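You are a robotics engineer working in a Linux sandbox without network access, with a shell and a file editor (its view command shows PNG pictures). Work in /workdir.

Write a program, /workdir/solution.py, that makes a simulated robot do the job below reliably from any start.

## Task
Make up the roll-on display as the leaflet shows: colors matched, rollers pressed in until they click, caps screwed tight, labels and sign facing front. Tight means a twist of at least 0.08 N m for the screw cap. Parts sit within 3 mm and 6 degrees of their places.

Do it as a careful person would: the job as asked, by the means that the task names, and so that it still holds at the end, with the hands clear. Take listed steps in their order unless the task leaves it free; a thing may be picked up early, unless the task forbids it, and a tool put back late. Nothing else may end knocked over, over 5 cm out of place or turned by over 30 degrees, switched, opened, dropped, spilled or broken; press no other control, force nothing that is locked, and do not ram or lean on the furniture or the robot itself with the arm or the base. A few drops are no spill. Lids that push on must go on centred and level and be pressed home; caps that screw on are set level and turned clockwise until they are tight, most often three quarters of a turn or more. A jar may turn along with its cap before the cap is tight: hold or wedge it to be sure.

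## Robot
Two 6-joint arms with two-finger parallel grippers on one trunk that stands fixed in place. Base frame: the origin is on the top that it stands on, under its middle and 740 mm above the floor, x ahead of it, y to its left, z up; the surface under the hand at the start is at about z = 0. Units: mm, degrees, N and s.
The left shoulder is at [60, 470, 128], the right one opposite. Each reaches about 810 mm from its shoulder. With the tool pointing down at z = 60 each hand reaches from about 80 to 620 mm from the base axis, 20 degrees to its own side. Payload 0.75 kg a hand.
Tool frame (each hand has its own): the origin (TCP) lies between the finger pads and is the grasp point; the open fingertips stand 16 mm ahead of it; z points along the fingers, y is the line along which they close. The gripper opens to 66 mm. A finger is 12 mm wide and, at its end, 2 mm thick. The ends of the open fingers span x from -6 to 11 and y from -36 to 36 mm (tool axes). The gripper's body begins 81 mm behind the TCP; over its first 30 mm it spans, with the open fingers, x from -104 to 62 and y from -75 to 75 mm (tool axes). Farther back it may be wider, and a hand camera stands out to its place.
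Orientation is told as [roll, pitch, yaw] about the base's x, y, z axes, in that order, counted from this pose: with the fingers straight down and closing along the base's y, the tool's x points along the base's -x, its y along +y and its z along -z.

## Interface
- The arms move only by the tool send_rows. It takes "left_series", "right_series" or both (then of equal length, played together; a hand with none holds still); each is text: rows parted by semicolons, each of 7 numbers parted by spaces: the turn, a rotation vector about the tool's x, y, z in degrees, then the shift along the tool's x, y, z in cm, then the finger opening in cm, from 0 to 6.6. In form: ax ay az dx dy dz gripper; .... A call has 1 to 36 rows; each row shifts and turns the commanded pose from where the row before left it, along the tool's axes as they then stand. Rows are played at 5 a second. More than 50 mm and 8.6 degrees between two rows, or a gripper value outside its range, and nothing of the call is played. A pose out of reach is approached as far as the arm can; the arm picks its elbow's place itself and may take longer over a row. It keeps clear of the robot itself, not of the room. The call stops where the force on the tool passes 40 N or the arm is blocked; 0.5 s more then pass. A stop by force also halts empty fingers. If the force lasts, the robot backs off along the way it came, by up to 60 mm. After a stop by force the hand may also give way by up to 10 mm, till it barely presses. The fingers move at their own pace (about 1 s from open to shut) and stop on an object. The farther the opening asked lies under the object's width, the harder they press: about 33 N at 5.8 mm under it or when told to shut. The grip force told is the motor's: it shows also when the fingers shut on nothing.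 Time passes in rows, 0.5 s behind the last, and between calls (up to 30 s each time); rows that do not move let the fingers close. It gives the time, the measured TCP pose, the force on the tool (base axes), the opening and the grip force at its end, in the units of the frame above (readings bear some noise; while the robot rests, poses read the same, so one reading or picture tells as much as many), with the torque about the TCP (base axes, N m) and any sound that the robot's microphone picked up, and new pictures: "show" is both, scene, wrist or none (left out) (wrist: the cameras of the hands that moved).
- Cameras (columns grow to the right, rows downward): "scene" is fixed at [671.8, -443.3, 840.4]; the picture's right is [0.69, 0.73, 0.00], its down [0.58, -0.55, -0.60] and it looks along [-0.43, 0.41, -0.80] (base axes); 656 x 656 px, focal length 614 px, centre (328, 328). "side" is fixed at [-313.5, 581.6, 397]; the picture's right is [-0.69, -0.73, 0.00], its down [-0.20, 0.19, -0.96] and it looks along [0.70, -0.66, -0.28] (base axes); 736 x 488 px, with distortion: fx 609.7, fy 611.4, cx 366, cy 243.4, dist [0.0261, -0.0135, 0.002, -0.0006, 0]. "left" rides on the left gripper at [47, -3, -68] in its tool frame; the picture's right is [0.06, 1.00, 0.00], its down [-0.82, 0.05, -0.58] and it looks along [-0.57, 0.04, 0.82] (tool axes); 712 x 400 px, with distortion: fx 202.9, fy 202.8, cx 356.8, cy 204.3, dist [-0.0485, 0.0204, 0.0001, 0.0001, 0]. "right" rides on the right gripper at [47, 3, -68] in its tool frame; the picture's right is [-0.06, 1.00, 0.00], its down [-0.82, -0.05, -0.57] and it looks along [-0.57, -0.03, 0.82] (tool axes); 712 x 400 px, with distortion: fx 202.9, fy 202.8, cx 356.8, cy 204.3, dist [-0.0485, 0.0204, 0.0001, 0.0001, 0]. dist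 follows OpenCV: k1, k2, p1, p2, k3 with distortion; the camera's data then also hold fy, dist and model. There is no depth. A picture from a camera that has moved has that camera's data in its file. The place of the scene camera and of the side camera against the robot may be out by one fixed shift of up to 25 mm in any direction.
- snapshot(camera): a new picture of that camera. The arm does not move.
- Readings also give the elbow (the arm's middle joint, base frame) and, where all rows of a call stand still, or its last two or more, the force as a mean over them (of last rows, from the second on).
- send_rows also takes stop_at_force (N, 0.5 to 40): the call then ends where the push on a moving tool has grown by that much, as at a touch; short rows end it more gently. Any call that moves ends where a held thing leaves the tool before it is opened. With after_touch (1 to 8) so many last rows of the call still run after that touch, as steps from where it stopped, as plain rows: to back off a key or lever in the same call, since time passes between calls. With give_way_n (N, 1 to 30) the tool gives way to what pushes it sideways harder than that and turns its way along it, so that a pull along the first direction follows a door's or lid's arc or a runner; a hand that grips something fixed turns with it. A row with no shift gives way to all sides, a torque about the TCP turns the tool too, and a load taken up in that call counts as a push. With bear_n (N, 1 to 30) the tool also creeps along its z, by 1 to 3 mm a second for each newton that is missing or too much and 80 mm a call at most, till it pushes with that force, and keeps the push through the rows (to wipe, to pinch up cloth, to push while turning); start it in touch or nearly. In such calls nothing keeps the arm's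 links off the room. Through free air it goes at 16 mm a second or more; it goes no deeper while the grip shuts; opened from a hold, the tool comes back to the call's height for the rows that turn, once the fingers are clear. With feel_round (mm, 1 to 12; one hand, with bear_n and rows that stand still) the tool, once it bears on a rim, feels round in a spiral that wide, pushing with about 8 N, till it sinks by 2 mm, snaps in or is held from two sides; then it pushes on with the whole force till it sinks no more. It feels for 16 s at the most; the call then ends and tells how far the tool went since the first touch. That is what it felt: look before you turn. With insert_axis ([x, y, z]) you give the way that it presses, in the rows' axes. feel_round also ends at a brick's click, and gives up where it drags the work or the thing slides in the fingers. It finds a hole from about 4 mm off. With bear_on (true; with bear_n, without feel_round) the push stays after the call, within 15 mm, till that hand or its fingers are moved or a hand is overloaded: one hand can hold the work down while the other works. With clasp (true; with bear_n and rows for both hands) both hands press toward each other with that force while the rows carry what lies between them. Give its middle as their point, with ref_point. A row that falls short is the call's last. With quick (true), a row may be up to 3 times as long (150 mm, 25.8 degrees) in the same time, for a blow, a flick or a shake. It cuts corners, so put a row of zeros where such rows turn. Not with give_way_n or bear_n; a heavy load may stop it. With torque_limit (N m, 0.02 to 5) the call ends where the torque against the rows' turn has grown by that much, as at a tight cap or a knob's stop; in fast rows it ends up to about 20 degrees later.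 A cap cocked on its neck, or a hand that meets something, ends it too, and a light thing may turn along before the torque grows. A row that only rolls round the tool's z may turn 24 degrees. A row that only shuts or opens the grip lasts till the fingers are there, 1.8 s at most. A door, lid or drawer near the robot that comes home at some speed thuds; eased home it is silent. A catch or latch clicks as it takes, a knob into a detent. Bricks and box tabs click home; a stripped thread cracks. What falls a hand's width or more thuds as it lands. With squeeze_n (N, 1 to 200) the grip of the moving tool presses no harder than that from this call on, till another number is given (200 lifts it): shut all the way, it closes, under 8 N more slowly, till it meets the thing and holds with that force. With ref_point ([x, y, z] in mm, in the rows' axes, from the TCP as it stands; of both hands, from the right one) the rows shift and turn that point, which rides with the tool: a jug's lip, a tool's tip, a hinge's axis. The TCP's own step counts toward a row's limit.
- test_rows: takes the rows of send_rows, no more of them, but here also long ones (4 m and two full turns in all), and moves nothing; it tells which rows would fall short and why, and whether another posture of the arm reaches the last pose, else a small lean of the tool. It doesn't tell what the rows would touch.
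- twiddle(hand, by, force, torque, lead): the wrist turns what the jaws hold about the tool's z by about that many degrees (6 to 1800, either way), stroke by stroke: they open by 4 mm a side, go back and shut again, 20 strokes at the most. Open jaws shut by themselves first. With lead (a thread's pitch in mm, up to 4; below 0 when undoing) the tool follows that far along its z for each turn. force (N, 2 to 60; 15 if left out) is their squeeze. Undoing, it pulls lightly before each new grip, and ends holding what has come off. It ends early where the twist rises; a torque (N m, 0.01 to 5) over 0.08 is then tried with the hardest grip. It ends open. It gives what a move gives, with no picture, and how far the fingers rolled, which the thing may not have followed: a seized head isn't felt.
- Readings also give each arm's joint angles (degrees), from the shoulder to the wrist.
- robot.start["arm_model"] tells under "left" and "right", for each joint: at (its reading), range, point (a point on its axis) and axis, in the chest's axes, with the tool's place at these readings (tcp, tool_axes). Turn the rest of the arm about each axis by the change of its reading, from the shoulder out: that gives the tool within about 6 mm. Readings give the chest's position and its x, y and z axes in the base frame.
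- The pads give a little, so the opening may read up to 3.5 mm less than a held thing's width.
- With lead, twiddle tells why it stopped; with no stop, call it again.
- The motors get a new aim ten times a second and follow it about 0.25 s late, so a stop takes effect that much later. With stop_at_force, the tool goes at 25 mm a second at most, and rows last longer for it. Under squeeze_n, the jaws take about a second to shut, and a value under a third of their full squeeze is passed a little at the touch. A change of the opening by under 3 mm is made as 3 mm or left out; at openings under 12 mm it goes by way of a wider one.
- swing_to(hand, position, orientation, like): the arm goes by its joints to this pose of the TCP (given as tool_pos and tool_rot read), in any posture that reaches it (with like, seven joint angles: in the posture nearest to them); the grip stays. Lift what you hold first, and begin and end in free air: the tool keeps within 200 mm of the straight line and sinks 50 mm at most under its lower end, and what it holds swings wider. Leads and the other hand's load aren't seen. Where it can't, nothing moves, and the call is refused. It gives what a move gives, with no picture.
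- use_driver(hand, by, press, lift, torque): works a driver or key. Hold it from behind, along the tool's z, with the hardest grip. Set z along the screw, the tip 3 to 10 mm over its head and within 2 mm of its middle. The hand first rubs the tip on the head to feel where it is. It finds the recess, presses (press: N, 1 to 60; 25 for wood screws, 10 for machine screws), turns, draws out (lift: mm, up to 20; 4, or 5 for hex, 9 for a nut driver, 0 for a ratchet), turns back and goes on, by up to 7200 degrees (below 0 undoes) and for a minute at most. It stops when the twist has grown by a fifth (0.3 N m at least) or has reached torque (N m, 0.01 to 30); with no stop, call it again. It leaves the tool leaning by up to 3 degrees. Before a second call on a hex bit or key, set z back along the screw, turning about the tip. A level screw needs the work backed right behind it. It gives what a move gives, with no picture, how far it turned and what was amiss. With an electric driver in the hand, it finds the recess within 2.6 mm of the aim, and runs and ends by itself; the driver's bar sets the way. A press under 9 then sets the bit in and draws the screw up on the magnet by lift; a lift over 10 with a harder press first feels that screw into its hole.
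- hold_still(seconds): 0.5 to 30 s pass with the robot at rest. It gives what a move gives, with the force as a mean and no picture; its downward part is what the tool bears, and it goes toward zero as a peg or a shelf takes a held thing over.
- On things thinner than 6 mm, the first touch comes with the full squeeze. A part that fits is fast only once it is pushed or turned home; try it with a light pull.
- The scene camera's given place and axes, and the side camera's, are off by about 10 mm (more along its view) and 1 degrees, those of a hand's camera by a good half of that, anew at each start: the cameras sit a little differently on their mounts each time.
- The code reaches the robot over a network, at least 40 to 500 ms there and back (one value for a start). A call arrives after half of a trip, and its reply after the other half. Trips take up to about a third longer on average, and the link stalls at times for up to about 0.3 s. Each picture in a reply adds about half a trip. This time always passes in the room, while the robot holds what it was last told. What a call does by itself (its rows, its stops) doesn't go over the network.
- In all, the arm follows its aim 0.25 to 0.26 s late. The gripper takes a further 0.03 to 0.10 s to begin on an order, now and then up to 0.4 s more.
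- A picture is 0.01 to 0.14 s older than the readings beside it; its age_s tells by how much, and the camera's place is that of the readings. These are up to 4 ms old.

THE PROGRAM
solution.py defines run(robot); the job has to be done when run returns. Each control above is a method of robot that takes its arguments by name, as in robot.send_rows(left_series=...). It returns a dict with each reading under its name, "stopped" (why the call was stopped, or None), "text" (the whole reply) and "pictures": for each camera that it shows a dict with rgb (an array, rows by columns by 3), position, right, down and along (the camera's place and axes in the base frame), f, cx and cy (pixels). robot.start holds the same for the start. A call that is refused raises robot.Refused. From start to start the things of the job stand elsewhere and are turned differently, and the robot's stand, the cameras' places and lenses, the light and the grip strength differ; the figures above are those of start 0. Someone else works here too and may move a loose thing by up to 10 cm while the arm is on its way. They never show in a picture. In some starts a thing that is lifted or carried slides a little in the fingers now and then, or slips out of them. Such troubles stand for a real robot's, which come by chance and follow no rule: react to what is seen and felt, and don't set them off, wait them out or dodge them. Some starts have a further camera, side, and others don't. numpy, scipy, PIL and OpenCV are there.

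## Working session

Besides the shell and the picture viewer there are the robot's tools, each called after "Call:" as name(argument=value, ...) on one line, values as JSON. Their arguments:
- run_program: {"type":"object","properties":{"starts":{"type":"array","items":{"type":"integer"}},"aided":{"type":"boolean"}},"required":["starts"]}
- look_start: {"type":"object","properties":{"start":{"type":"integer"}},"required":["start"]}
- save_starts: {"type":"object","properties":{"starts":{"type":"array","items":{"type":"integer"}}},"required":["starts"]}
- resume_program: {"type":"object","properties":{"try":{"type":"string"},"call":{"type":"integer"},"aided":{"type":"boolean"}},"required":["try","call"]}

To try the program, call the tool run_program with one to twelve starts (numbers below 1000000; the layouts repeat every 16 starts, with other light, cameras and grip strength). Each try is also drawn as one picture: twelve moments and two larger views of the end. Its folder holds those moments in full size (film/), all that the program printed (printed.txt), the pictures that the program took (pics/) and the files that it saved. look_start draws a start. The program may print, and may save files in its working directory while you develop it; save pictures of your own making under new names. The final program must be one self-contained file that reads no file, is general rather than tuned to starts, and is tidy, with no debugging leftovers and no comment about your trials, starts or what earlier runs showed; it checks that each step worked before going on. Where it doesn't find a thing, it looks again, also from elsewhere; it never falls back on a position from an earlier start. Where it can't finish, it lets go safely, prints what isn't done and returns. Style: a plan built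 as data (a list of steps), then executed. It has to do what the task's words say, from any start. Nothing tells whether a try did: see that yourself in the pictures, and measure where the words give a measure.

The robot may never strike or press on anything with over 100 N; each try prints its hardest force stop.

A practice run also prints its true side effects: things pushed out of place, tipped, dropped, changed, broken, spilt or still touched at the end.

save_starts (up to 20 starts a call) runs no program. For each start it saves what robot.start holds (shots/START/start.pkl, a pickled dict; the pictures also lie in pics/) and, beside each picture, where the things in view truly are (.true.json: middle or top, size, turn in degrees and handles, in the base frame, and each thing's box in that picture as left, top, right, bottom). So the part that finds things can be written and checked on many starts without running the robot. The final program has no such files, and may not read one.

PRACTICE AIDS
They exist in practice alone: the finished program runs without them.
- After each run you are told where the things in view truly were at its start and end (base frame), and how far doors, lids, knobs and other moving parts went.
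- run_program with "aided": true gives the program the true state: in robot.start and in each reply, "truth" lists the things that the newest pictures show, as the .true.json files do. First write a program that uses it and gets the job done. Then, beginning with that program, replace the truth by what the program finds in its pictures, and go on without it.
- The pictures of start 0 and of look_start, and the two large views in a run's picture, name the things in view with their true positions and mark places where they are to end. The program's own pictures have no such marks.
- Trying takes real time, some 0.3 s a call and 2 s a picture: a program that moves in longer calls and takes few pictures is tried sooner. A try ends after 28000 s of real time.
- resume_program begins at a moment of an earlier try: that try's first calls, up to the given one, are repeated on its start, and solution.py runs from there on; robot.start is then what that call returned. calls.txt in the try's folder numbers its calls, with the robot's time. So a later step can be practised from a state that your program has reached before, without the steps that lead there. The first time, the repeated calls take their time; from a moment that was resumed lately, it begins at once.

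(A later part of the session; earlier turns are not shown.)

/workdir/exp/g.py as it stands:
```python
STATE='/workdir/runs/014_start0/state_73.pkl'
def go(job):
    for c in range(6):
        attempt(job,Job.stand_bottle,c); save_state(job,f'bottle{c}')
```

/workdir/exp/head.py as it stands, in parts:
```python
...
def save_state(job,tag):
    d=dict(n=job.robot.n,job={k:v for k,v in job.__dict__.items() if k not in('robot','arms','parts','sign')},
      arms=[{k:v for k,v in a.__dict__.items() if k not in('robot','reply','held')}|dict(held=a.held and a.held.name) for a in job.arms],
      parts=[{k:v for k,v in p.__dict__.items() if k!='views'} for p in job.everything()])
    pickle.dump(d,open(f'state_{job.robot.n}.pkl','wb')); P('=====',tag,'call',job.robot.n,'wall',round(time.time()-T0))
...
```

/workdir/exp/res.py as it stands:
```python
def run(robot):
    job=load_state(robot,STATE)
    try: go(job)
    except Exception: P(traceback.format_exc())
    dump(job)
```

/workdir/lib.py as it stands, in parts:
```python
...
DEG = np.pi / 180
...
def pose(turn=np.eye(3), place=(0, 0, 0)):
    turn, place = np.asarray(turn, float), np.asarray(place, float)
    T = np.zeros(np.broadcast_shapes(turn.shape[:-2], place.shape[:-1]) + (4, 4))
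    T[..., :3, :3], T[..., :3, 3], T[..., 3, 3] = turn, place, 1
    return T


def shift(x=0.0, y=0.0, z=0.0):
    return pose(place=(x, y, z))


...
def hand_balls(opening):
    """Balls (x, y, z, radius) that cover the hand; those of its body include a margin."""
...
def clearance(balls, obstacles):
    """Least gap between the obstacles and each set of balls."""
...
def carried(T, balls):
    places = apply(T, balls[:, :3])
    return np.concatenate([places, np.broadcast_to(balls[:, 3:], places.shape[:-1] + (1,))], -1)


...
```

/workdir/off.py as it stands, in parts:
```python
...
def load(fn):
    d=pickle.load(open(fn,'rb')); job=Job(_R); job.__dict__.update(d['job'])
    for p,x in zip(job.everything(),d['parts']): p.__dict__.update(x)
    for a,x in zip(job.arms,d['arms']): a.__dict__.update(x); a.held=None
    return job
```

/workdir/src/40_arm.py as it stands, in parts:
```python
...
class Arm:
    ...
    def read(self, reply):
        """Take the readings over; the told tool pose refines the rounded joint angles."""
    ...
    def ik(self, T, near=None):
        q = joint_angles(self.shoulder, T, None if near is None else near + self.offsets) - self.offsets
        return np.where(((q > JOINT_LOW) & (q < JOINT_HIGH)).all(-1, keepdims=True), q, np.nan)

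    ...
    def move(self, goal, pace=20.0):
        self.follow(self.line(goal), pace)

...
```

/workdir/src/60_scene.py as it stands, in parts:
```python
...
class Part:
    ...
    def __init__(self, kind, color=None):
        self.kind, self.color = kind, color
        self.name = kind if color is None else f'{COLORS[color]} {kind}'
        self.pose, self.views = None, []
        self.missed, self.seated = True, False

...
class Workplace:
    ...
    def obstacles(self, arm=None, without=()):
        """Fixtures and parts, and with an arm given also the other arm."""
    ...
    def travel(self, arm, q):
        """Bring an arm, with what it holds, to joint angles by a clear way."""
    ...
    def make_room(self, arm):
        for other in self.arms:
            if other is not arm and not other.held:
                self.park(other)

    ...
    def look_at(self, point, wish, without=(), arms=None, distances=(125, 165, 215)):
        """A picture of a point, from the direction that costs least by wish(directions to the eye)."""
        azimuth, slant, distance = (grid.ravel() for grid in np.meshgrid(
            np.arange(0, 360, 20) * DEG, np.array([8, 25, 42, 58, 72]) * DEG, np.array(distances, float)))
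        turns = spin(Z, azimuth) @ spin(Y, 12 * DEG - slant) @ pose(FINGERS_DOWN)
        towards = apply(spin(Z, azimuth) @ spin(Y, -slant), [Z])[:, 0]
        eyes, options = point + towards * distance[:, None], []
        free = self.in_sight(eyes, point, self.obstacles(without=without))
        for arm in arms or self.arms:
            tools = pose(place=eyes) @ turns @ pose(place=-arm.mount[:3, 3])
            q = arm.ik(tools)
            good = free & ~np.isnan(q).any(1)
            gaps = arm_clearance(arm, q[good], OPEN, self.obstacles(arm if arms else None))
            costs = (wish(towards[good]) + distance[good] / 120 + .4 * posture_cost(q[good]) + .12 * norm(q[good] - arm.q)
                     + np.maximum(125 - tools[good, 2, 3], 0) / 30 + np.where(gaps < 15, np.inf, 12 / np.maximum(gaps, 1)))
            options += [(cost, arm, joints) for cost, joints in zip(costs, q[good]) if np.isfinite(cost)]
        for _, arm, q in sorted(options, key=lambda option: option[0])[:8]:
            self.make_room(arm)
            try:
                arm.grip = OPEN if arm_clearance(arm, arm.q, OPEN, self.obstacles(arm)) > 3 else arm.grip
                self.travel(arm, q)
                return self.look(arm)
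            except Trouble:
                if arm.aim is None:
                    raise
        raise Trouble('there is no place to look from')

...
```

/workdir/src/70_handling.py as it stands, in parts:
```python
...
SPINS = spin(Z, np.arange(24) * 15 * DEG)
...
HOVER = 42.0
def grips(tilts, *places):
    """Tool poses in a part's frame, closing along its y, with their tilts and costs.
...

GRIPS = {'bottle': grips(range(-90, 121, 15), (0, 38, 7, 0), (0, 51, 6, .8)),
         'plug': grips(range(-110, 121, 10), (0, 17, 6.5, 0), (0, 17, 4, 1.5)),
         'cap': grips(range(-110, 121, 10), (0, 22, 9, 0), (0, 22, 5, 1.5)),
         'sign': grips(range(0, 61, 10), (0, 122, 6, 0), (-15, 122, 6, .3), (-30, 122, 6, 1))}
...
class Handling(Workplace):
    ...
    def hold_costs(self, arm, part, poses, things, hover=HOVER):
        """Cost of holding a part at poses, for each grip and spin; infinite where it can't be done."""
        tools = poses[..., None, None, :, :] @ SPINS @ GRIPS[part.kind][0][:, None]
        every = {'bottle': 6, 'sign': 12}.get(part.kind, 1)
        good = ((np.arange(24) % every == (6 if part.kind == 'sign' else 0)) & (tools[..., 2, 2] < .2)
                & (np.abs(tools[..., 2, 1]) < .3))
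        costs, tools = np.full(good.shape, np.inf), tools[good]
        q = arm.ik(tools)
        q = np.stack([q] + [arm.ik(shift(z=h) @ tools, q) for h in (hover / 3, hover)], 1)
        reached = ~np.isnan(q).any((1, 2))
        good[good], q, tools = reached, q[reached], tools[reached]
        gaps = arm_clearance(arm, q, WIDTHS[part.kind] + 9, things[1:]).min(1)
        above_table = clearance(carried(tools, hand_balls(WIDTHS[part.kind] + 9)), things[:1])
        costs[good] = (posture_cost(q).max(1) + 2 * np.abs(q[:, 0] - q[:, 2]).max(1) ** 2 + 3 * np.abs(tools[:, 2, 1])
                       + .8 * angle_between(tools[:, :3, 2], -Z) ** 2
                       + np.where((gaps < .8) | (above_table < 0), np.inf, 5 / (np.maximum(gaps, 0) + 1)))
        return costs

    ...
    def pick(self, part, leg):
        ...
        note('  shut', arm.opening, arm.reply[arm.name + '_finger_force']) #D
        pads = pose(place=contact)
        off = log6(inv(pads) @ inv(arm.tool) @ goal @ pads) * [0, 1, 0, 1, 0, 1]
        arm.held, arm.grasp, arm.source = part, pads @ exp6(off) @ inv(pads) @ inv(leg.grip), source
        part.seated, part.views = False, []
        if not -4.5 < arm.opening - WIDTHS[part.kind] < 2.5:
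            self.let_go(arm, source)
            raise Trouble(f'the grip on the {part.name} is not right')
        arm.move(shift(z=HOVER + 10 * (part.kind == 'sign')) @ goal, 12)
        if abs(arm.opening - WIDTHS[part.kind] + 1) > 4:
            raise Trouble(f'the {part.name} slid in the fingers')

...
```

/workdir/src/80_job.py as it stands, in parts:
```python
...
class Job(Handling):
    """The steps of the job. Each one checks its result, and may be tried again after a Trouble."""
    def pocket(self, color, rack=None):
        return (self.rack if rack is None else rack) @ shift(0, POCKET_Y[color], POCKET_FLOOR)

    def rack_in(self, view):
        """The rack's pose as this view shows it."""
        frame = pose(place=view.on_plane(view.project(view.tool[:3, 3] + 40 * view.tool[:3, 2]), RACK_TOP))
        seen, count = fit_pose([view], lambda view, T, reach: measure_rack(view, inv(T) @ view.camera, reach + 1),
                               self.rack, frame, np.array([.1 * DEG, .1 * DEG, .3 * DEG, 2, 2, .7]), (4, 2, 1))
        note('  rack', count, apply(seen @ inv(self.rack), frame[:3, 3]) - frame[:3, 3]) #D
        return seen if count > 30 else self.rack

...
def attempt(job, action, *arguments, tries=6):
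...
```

```bash
cd /workdir && grep -v ' pic \|refit\|hover\| at ' runs/017_start0/out.txt | sed 's/np.float64//g; s/array//g; s/np\.//g' | cut -c1-170 | head -120
```

```text
locate lavender bottle [((0.93), ([389.7, 362.7,  36.2]), False_), ((0.77), ([392.5, 365.8,  15.5]), True_)]
logo [nan nan  0. nan]
logo [ 0.  0.  0. nan]
plan lavender bottle left direct 0.7 tilts [0, 0] q [-17.9   8.4 116.   -1.2  56.1  17.1] [-49.9  25.7  87.   -1.   67.7 -51.2] [351.8 116.5   8. ]
  shut 29.1 32.9
missed? lemon plug False
  in hand [-0.1  0.4 -0.1] [0.3 0.  0. ] 29.1
  rack 35 [-0.   0.2 -0.5]
  sink 1 [ 0.6 -0.5 22.3] [0.6, -0.1, 0.0]
  sink 5 [-0.   0.2 17.9] [0.7, -0.9, 0.5]
  home [ 0.1 -0.   0.3] [0.0, -0.6, 1.1]
===== bottle0 call 97 wall 17
locate rose bottle [((0.91), ([457.6,  15. ,  38.1]), False_), ((0.76), ([453.7,  16.9,  15.2]), True_)]
logo [nan nan nan  0.]
logo [ 1. nan nan  0.]
plan rose bottle left direct 0.93 tilts [15, 15] q [-50.6  47.1  51.7   5.6  67.8 -26.9] [-50.8  26.8  86.5 -12.4  55.8  43.5] [351.9  58.5   8. ]
  shut 29.1 33.3
  in hand [-0.1  0.5  0.3] [ 0.4  0.2 -0.1] 29.1
  rack 28 [-0.2 -1.5 -0.4]
  sink 1 [-0.2  0.2 22.1] [1.2, -0.6, -0.2]
  sink 5 [ 0.4 -0.2 18.5] [0.9, -1.1, 0.2]
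  home [-0.4 -0.8  2.2] [0.2, -3.5, 2.2]
===== bottle1 call 125 wall 37
locate orange bottle [((0.89), ([215.3, 190.3,  37.4]), False_), ((0.71), ([221.6, 193.1,  14.9]), True_)]
logo [nan nan  0. nan]
logo [0.  0.9 0.  nan]
plan orange bottle left direct 0.87 tilts [0, 0] q [ -60.2    3.   123.    -1.1   54.2 -120.7] [-58.1  46.2  50.6  -1.   83.5  30.7] [352.    0.5   8. ]
missed? juniper plug False
  shut 29.1 32.9
  in hand [-0.1 -0.3  0. ] [-0.3  0.1 -0.4] 29.1
  rack 32 [-0.2 -1.2 -0.6]
  sink 1 [-0.7  0.5 18.9] [-2.7, 5.1, -0.5]
  sink 5 [-0.   0.  16.6] [4.3, -7.2, -0.5]
  home [ 0.3 -0.2  1.8] [-0.1, -0.4, 1.0]
===== bottle2 call 152 wall 55
locate lemon bottle [((0.89), ([253.4, 262.3,  37.5]), False_), ((0.66), ([257.9, 268.6,  14.5]), True_)]
logo [nan nan nan  0.]
logo [ 0.  0. nan  0.]
plan lemon bottle left direct 1.31 tilts [-15, -15] q [-53.1   5.9 120.9   7.8  66.3  27.4] [ -57.9   45.8   52.8   -9.5   69.  -147. ] [352.2 -57.5   8. ]
TROUBLE the lemon bottle has left its place
find lemon bottle 0.55 None
find lemon bottle 0.83 (([254. , 263.3,  38.3]), False_)
locate lemon bottle [((0.92), ([253.6, 262.4,  37.8]), False_), ((0.46), ([258.2, 267.5,  15. ]), True_)]
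logo [ 0. nan  0.  0.]
plan lemon bottle left direct 1.31 tilts [-15, -15] q [-53.    5.9 120.9   7.7  66.4  27. ] [ -57.9   45.8   52.8   -9.5   69.  -147. ] [352.2 -57.5   8. ]
TROUBLE the lemon bottle has left its place
find lemon bottle 0.55 None
find lemon bottle 0.82 (([253.7, 262.9,  39.1]), False_)
locate lemon bottle [((0.92), ([253.8, 262.5,  37.7]), False_), ((0.46), ([244.7, 250.9,  15. ]), True_)]
logo [ 0. nan  0.  0.]
plan lemon bottle left direct 1.32 tilts [-15, -15] q [-52.9   6.  120.9   7.7  66.4  26.8] [ -57.9   45.8   52.8   -9.5   69.  -147. ] [352.2 -57.5   8. ]
TROUBLE the lemon bottle has left its place
find lemon bottle 0.55 None
find lemon bottle 0.81 (([253.8, 263.2,  38.6]), False_)
locate lemon bottle [((0.92), ([253.6, 262.6,  38. ]), False_), ((0.68), ([251.9, 264.5,  37.6]), False_)]
logo [ 0. nan  0.  0.]
plan lemon bottle left direct 1.31 tilts [-15, -15] q [-53.    5.8 120.9   7.8  66.3  27.1] [ -57.9   45.8   52.8   -9.5   69.  -147. ] [352.2 -57.5   8. ]
TROUBLE the lemon bottle has left its place
find lemon bottle 0.55 None
find lemon bottle 0.83 (([253.8, 263.1,  38.8]), False_)
locate lemon bottle [((0.93), ([253.8, 262.4,  37.6]), False_), ((0.44), ([265. , 273.2,  14.8]), True_)]
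logo [ 0. nan  0.  0.]
plan lemon bottle left direct 1.32 tilts [-15, -15] q [-53.    6.  120.8   7.7  66.4  26.8] [ -57.9   45.8   52.8   -9.5   69.  -147. ] [352.2 -57.5   8. ]
TROUBLE the lemon bottle has left its place
find lemon bottle 0.55 None
find lemon bottle 0.83 (([254. , 263. ,  38.8]), False_)
locate lemon bottle [((0.93), ([254.1, 262.2,  37.4]), False_), ((0.93), ([254. , 262.3,  37.6]), False_)]
logo [ 0.  0. nan  0.]
plan lemon bottle left direct 1.32 tilts [-15, -15] q [-53.    6.1 120.8   7.7  66.4  26.8] [ -57.9   45.8   52.8   -9.5   69.  -147. ] [352.2 -57.5   8. ]
TROUBLE the lemon bottle has left its place
Traceback (most recent call last):
  File "solution.py", line 1858, in run
    try: go(job)
         ~~^^^^^
  File "solution.py", line 1866, in go
    attempt(job,Job.stand_bottle,c); save_state(job,f'bottle{c}')
    ~~~~~~~^^^^^^^^^^^^^^^^^^^^^^^^
  File "solution.py", line 1817, in attempt
    raise Trouble('too many tries')
<run_path>.Trouble: too many tries
```

```bash
cd /workdir && python3 - <<'E'
s=open('src/70_handling.py').read()
s=s.replace("grips(range(-90, 121, 15), (0, 38, 7, 0)","grips(range(0, 121, 15), (0, 38, 7, 0)")
s=s.replace("""                       + np.where((gaps < .8)""","""                       + sum(2 * (np.einsum('nij,ij->n', tools[:, :3, :3], T[:3, :3]) > 2.85) for T in part.failed_at)
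                       + np.where((gaps < .8)""")
s=s.replace("""        self.make_room(arm)
        self.travel(arm, arm.ik(shift(z=HOVER) @ source""","""        self.make_room(arm)
        part.failed_at.append(source @ leg.grip)
        self.travel(arm, arm.ik(shift(z=HOVER) @ source""")
s=s.replace("""        arm.move(shift(z=HOVER + 10 * (part.kind == 'sign')) @ goal, 12)
""","""        part.failed_at.pop()
        arm.move(shift(z=HOVER + 10 * (part.kind == 'sign')) @ goal, 12)
""")
open('src/70_handling.py','w').write(s)
s=open('src/60_scene.py').read()
s=s.replace("self.pose, self.views = None, []","self.pose, self.views, self.failed_at = None, [], []")
open('src/60_scene.py','w').write(s)
s=open('src/80_job.py').read()
s=s.replace("count > 30","count > 18")
open('src/80_job.py','w').write(s)
E
(echo "STATE='/workdir/runs/017_start0/state_152.pkl'"; cat <<'E'
def go(job):
    for c in range(3,6):
        attempt(job,Job.stand_bottle,c,tries=2); save_state(job,f'bottle{c}')
E
) > exp/g.py; python3 build.py exp/head.py exp/res.py exp/g.py
cat > o.sh <<'E'
#!/bin/bash
# o.sh run [grep -v pattern]
d=$(ls -d /workdir/runs/$1* | tail -1)
grep -v "${2:- pic \|refit\|hover\| at \|shut}" $d/out.txt | sed 's/np.float64//g; s/array//g; s/np\.//g; s/  */ /g' | cut -c1-${3:-170}
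E
chmod +x o.sh; python3 - <<'E'
from off import *
job=load('runs/014_start0/state_73.pkl')
for c in range(6): job.parts['bottle',c].pose=job.pocket(c)
p=job.parts['plug',5]; print(p.pose)
for withplugs in (0,1):
  if withplugs:
    for c in range(5): job.parts['plug',c].pose=job.pocket(c)@shift(z=67)
  th=job.obstacles(without=[p]); a=job.arms[0]
  C=job.hold_costs(a,p,p.pose,th); print(withplugs,[(GRIPS['plug'][1][g],s*15,round(C[g,s],1)) for g,s in np.argwhere(np.isfinite(C))])
for g in (0,2,4,20,22):
  for s in (0,1,23,12,11,13):
    T=p.pose@SPINS[s]@GRIPS['plug'][0][g]
    if T[2,2]<-.5:
        b=carried(T,hand_balls(27)); G=np.array([clearance(b[:,None],[t]) for t in th]); i,j=np.unravel_index(G[1:].argmin(),G[1:].shape)
        print(GRIPS['plug'][1][g],s,a.ik(T)/DEG,G[0].min().round(1),G[1:].min().round(1),th[i+1][0][:3,3],hand_balls(27)[j])
E
```

```text
[[ -0.    0.9   0.4 421. ]
 [  0.1   0.4  -0.9 103.8]
 [ -1.    0.   -0.1   8.4]
 [  0.    0.    0.    1. ]]
0 []
1 []
-110 12 [ -43.4   31.9   86.3   -8.9   47.6 -155. ] 0.1 -23.9 [351.8 116.5  88.5] [-30.  60. -96.  22.]
-110 11 [ -37.9   36.    80.2  -24.9   58.1 -145.4] -3.6 -7.4 [389.1 -28.4  15. ] [-5.3 21.  -8.   5.2]
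-110 13 [nan nan nan nan nan nan] -3.6 -24.5 [351.8 116.5  88.5] [-30.  30. -96.  22.]
-90 12 [ -46.2   44.5   61.3    0.3   78.4 -162.7] 0.7 -9.0 [389.1 -28.4  15. ] [-5.3 21.  -8.   5.2]
-90 11 [ -40.9   49.8   52.7  -13.1   87.8 -156. ] -2.9 -3.7 [389.1 -28.4  15. ] [-5.3 21.  -8.   5.2]
-90 13 [nan nan nan nan nan nan] -2.9 -26.0 [351.9  58.5  88.5] [ -4.  60. -96.  22.]
-70 12 [nan nan nan nan nan nan] -0.1 -6.1 [389.1 -28.4  15. ] [-5.3 21.  -8.   5.2]
-70 11 [nan nan nan nan nan nan] -3.8 -17.7 [626.4   0.1 104.8] [ 47. -60. -96.  22.]
-70 13 [ -53.1   64.3   27.5   18.7  109.1 -168.5] -3.8 -14.0 [351.9  58.5  88.5] [-30.  60. -96.  22.]
90 0 [-46.4  46.1  58.5   0.3  79.7  17.1] 0.7 -7.3 [389.1 -28.4  15. ] [  8.1 -21.   -8.    5.2]
90 1 [-52.   43.1  65.5  15.3  73.1   7.3] -2.9 -24.3 [351.9  58.5  88.5] [ 21. -60. -96.  22.]
90 23 [-41.2  51.6  49.3 -13.1  89.3  23.4] -2.9 -2.2 [389.1 -28.4  15. ] [  8.1 -21.   -8.    5.2]
110 0 [-43.7  32.7  84.3  -8.6  48.6  24.5] 0.1 -18.4 [351.8 116.5  88.5] [ 21. -60. -96.  22.]
110 1 [-49.6  30.6  89.6  13.4  41.5   8. ] -3.5 -22.9 [351.9  58.5  88.5] [-30. -60. -96.  22.]
110 23 [-38.2  37.   78.1 -24.6  59.1  33.8] -3.5 -5.4 [389.1 -28.4  15. ] [  8.1 -21.   -8.    5.2]
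```

Call:
resume_program(try="017_start0", call=152)

```text
start 0: the program ran to its end; ended at 581 s after 129 calls; force stops 0; side effects: none; picture: runs/018_start0/film.png
truly, at the start (base frame, mm): lavender oil bottle middle [389.0, 362.0, 38.0], turned -126.0 degrees; rose oil bottle middle [455.0, 13.0, 38.0], turned -28.0 degrees; orange oil bottle middle [214.0, 190.0, 38.0], turned 60.0 degrees; lemon oil bottle middle [252.0, 262.0, 38.0], turned 94.0 degrees; mint oil bottle middle [318.0, 281.0, 38.0], turned -136.0 degrees; juniper oil bottle middle [498.0, 329.0, 38.0], turned 65.0 degrees; wooden sign middle [431.0, -367.0, 76.0], turned -83.0 degrees; roller plug middle [92.0, -247.0, 9.0], turned 52.0 degrees; screw cap middle [344.0, -364.0, 17.0], turned -128.0 degrees; roller plug middle [279.0, -177.0, 9.0], turned -29.0 degrees; screw cap middle [142.0, -363.0, 17.0], turned -100.0 degrees; roller plug middle [388.0, 196.0, 9.0], turned -7.0 degrees; screw cap middle [249.0, -263.0, 17.0], turned -86.0 degrees; roller plug middle [463.0, 144.0, 9.0], turned -138.0 degrees; screw cap middle [307.0, -447.0, 17.0], turned -125.0 degrees; roller plug middle [457.0, -81.0, 9.0], turned 33.0 degrees
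truly, at the end (base frame, mm): lavender oil bottle middle [350.0, 115.0, 46.0], turned -90.0 degrees; rose oil bottle middle [350.0, 57.0, 46.0], turned -90.0 degrees; orange oil bottle middle [351.0, -1.0, 46.0], turned -90.0 degrees; lemon oil bottle middle [351.0, -59.0, 46.0], turned -90.0 degrees; mint oil bottle middle [350.0, -117.0, 46.0], turned -90.0 degrees; juniper oil bottle middle [278.0, -122.0, 38.0], turned 60.0 degrees; wooden sign middle [431.0, -367.0, 76.0], turned -83.0 degrees; roller plug middle [92.0, -247.0, 9.0], turned 52.0 degrees; screw cap middle [344.0, -364.0, 17.0], turned -128.0 degrees; roller plug middle [279.0, -177.0, 9.0], turned -29.0 degrees; screw cap middle [142.0, -363.0, 17.0], turned -100.0 degrees; roller plug middle [388.0, 196.0, 9.0], turned -7.0 degrees; screw cap middle [249.0, -263.0, 17.0], turned -86.0 degrees; roller plug middle [463.0, 144.0, 9.0], turned -138.0 degrees; screw cap middle [307.0, -447.0, 17.0], turned -125.0 degrees; roller plug middle [457.0, -81.0, 9.0], turned 33.0 degrees
```

```bash
cd /workdir && ./o.sh 018 | head -70
```

```text
locate lemon bottle [((0.88), ([253.3, 262.3, 37.6]), False_), ((0.66), ([257.3, 270. , 14.5]), True_)]
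logo [nan nan nan 0.]
logo [ 0. 0. nan 0.]
plan lemon bottle left direct 1.37 tilts [15, 15] q [ -52.5 4.8 122. 8. 66.2 -151.9] [-58.3 47.4 49.6 -9.3 70.6 32.4] [352.2 -57.5 8. ]
 in hand [ 0. 0.1 -0. ] [ 0.3 0. -0.5] 29.1
 rack 20 [ 0.2 -0.6 -0.2]
 sink 1 [ 1.6 1.9 20.1] [0.4, -2.5, 2.1]
 sink 5 [ 0.3 0.3 18.3] [0.9, -1.7, 1.2]
 home [-0.2 -0.7 -0.4] [0.7, -0.5, 4.3]
===== bottle3 call 175 wall 57
locate mint bottle [((0.8), ([320.3, 282.7, 37.8]), False_), ((0.66), ([318.4, 284.6, 15.3]), True_)]
logo [nan nan nan 1.]
plan mint bottle left direct 2.16 tilts [30, 30] q [-18.9 10. 116.2 -29.4 71. 129.4] [-58.6 49.3 47.1 -18.7 58.8 36.1] [ 352.3 -115.5 8. ]
 in hand [ 0.2 0.1 -0.1] [-0.1 0.1 -0.3] 29.1
 rack 16 [-0.4 -0.1 -0.2]
 sink 1 [ 1.4 -0.3 19.6] [2.9, -4.4, -0.2]
 sink 5 [ 0.8 -0.1 18.9] [-2.2, 3.9, 1.1]
 home [ 0.5 -1.6 4.4] [2.2, -4.5, -1.2]
===== bottle4 call 203 wall 72
locate juniper bottle [((0.89), ([499.4, 331.6, 38.2]), False_), ((0.76), ([495.4, 333.1, 15.6]), True_)]
logo [nan nan nan 0.]
logo [nan nan 0. 0.]
logo [ 0. nan 0. 0.]
plan juniper bottle left relay 4.52 tilts [0, 0] q [-17.7 26.1 87.8 -1.1 66.2 96.7] [-79.7 29.3 82.5 -1. 68.5 -80.8] [140. 0. 0.]
 in hand [0. 0.2 0. ] [0.2 0.1 0.1] 29.1
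 touch 3.0 [ 0.7 -1.1 2.7] [ 0.2 -1.5 0.9]
 touch 0.5 [ 0. -0.3 -0.7] [ 0.8 -2.9 3.5]
 touch -2.0 [ 0. -0.4 -0.7] [1. 0.6 5.3]
 touch -4.5 [-0. -0.5 -0.8] [-0.4 1.4 15.4]
locate juniper bottle [((0.84), ([139.5, 0.8, 37.3]), False_), ((0.55), ([133.5, -4.2, 15. ]), True_)]
logo [nan 0. 0. nan]
logo [0. 0. 0. 0.9]
plan juniper bottle right direct 0.91 tilts [0, 0] q [80.2 29.6 82.4 -0.9 68.9 79. ] [ 45.9 18.8 98.5 -0.9 63.8 -46.1] [ 352.4 -173.5 8. ]
TROUBLE the juniper bottle has left its place
find juniper bottle 0.82 (([139.2, -0.4, 37.9]), False_)
locate juniper bottle [((0.77), ([139.3, -1. , 38.8]), False_), ((0.51), ([132.8, 6.6, 14.3]), True_)]
logo [nan 0. 0.9 nan]
plan juniper bottle right direct 2.41 tilts [30, 30] q [ 69.1 35.5 74.4 26.9 84.3 -120.2] [ 54. 33. 77.2 -18.2 95.5 144.4] [ 352.4 -173.5 8. ]
missed? lavender cap False
TROUBLE the juniper bottle is not seen in the fingers
missed? lavender cap False
 touch 3.0 [ 1.4 -1.4 2.6] [-0.8 -1.1 -0.6]
 touch 0.5 [0.7 0.9 1.2] [ 0. -1.2 0.6]
 touch -2.0 [ 0.4 -0.2 -0.9] [-1.6 0.1 6.4]
 touch -4.5 [ 1.1 1.4 -0.6] [-0.2 -2.2 10.8]
Traceback (most recent call last):
 File "solution.py", line 1861, in run
 try: go(job)
 ~~^^^^^
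 File "solution.py", line 1869, in go
 attempt(job,Job.stand_bottle,c,tries=2); save_state(job,f'bottle{c}')
 ~~~~~~~^^^^^^^^^^^^^^^^^^^^^^^^^^^^^^^^
 File "solution.py", line 1820, in attempt
 raise Trouble('too many tries')
<run_path>.Trouble: too many tries
```

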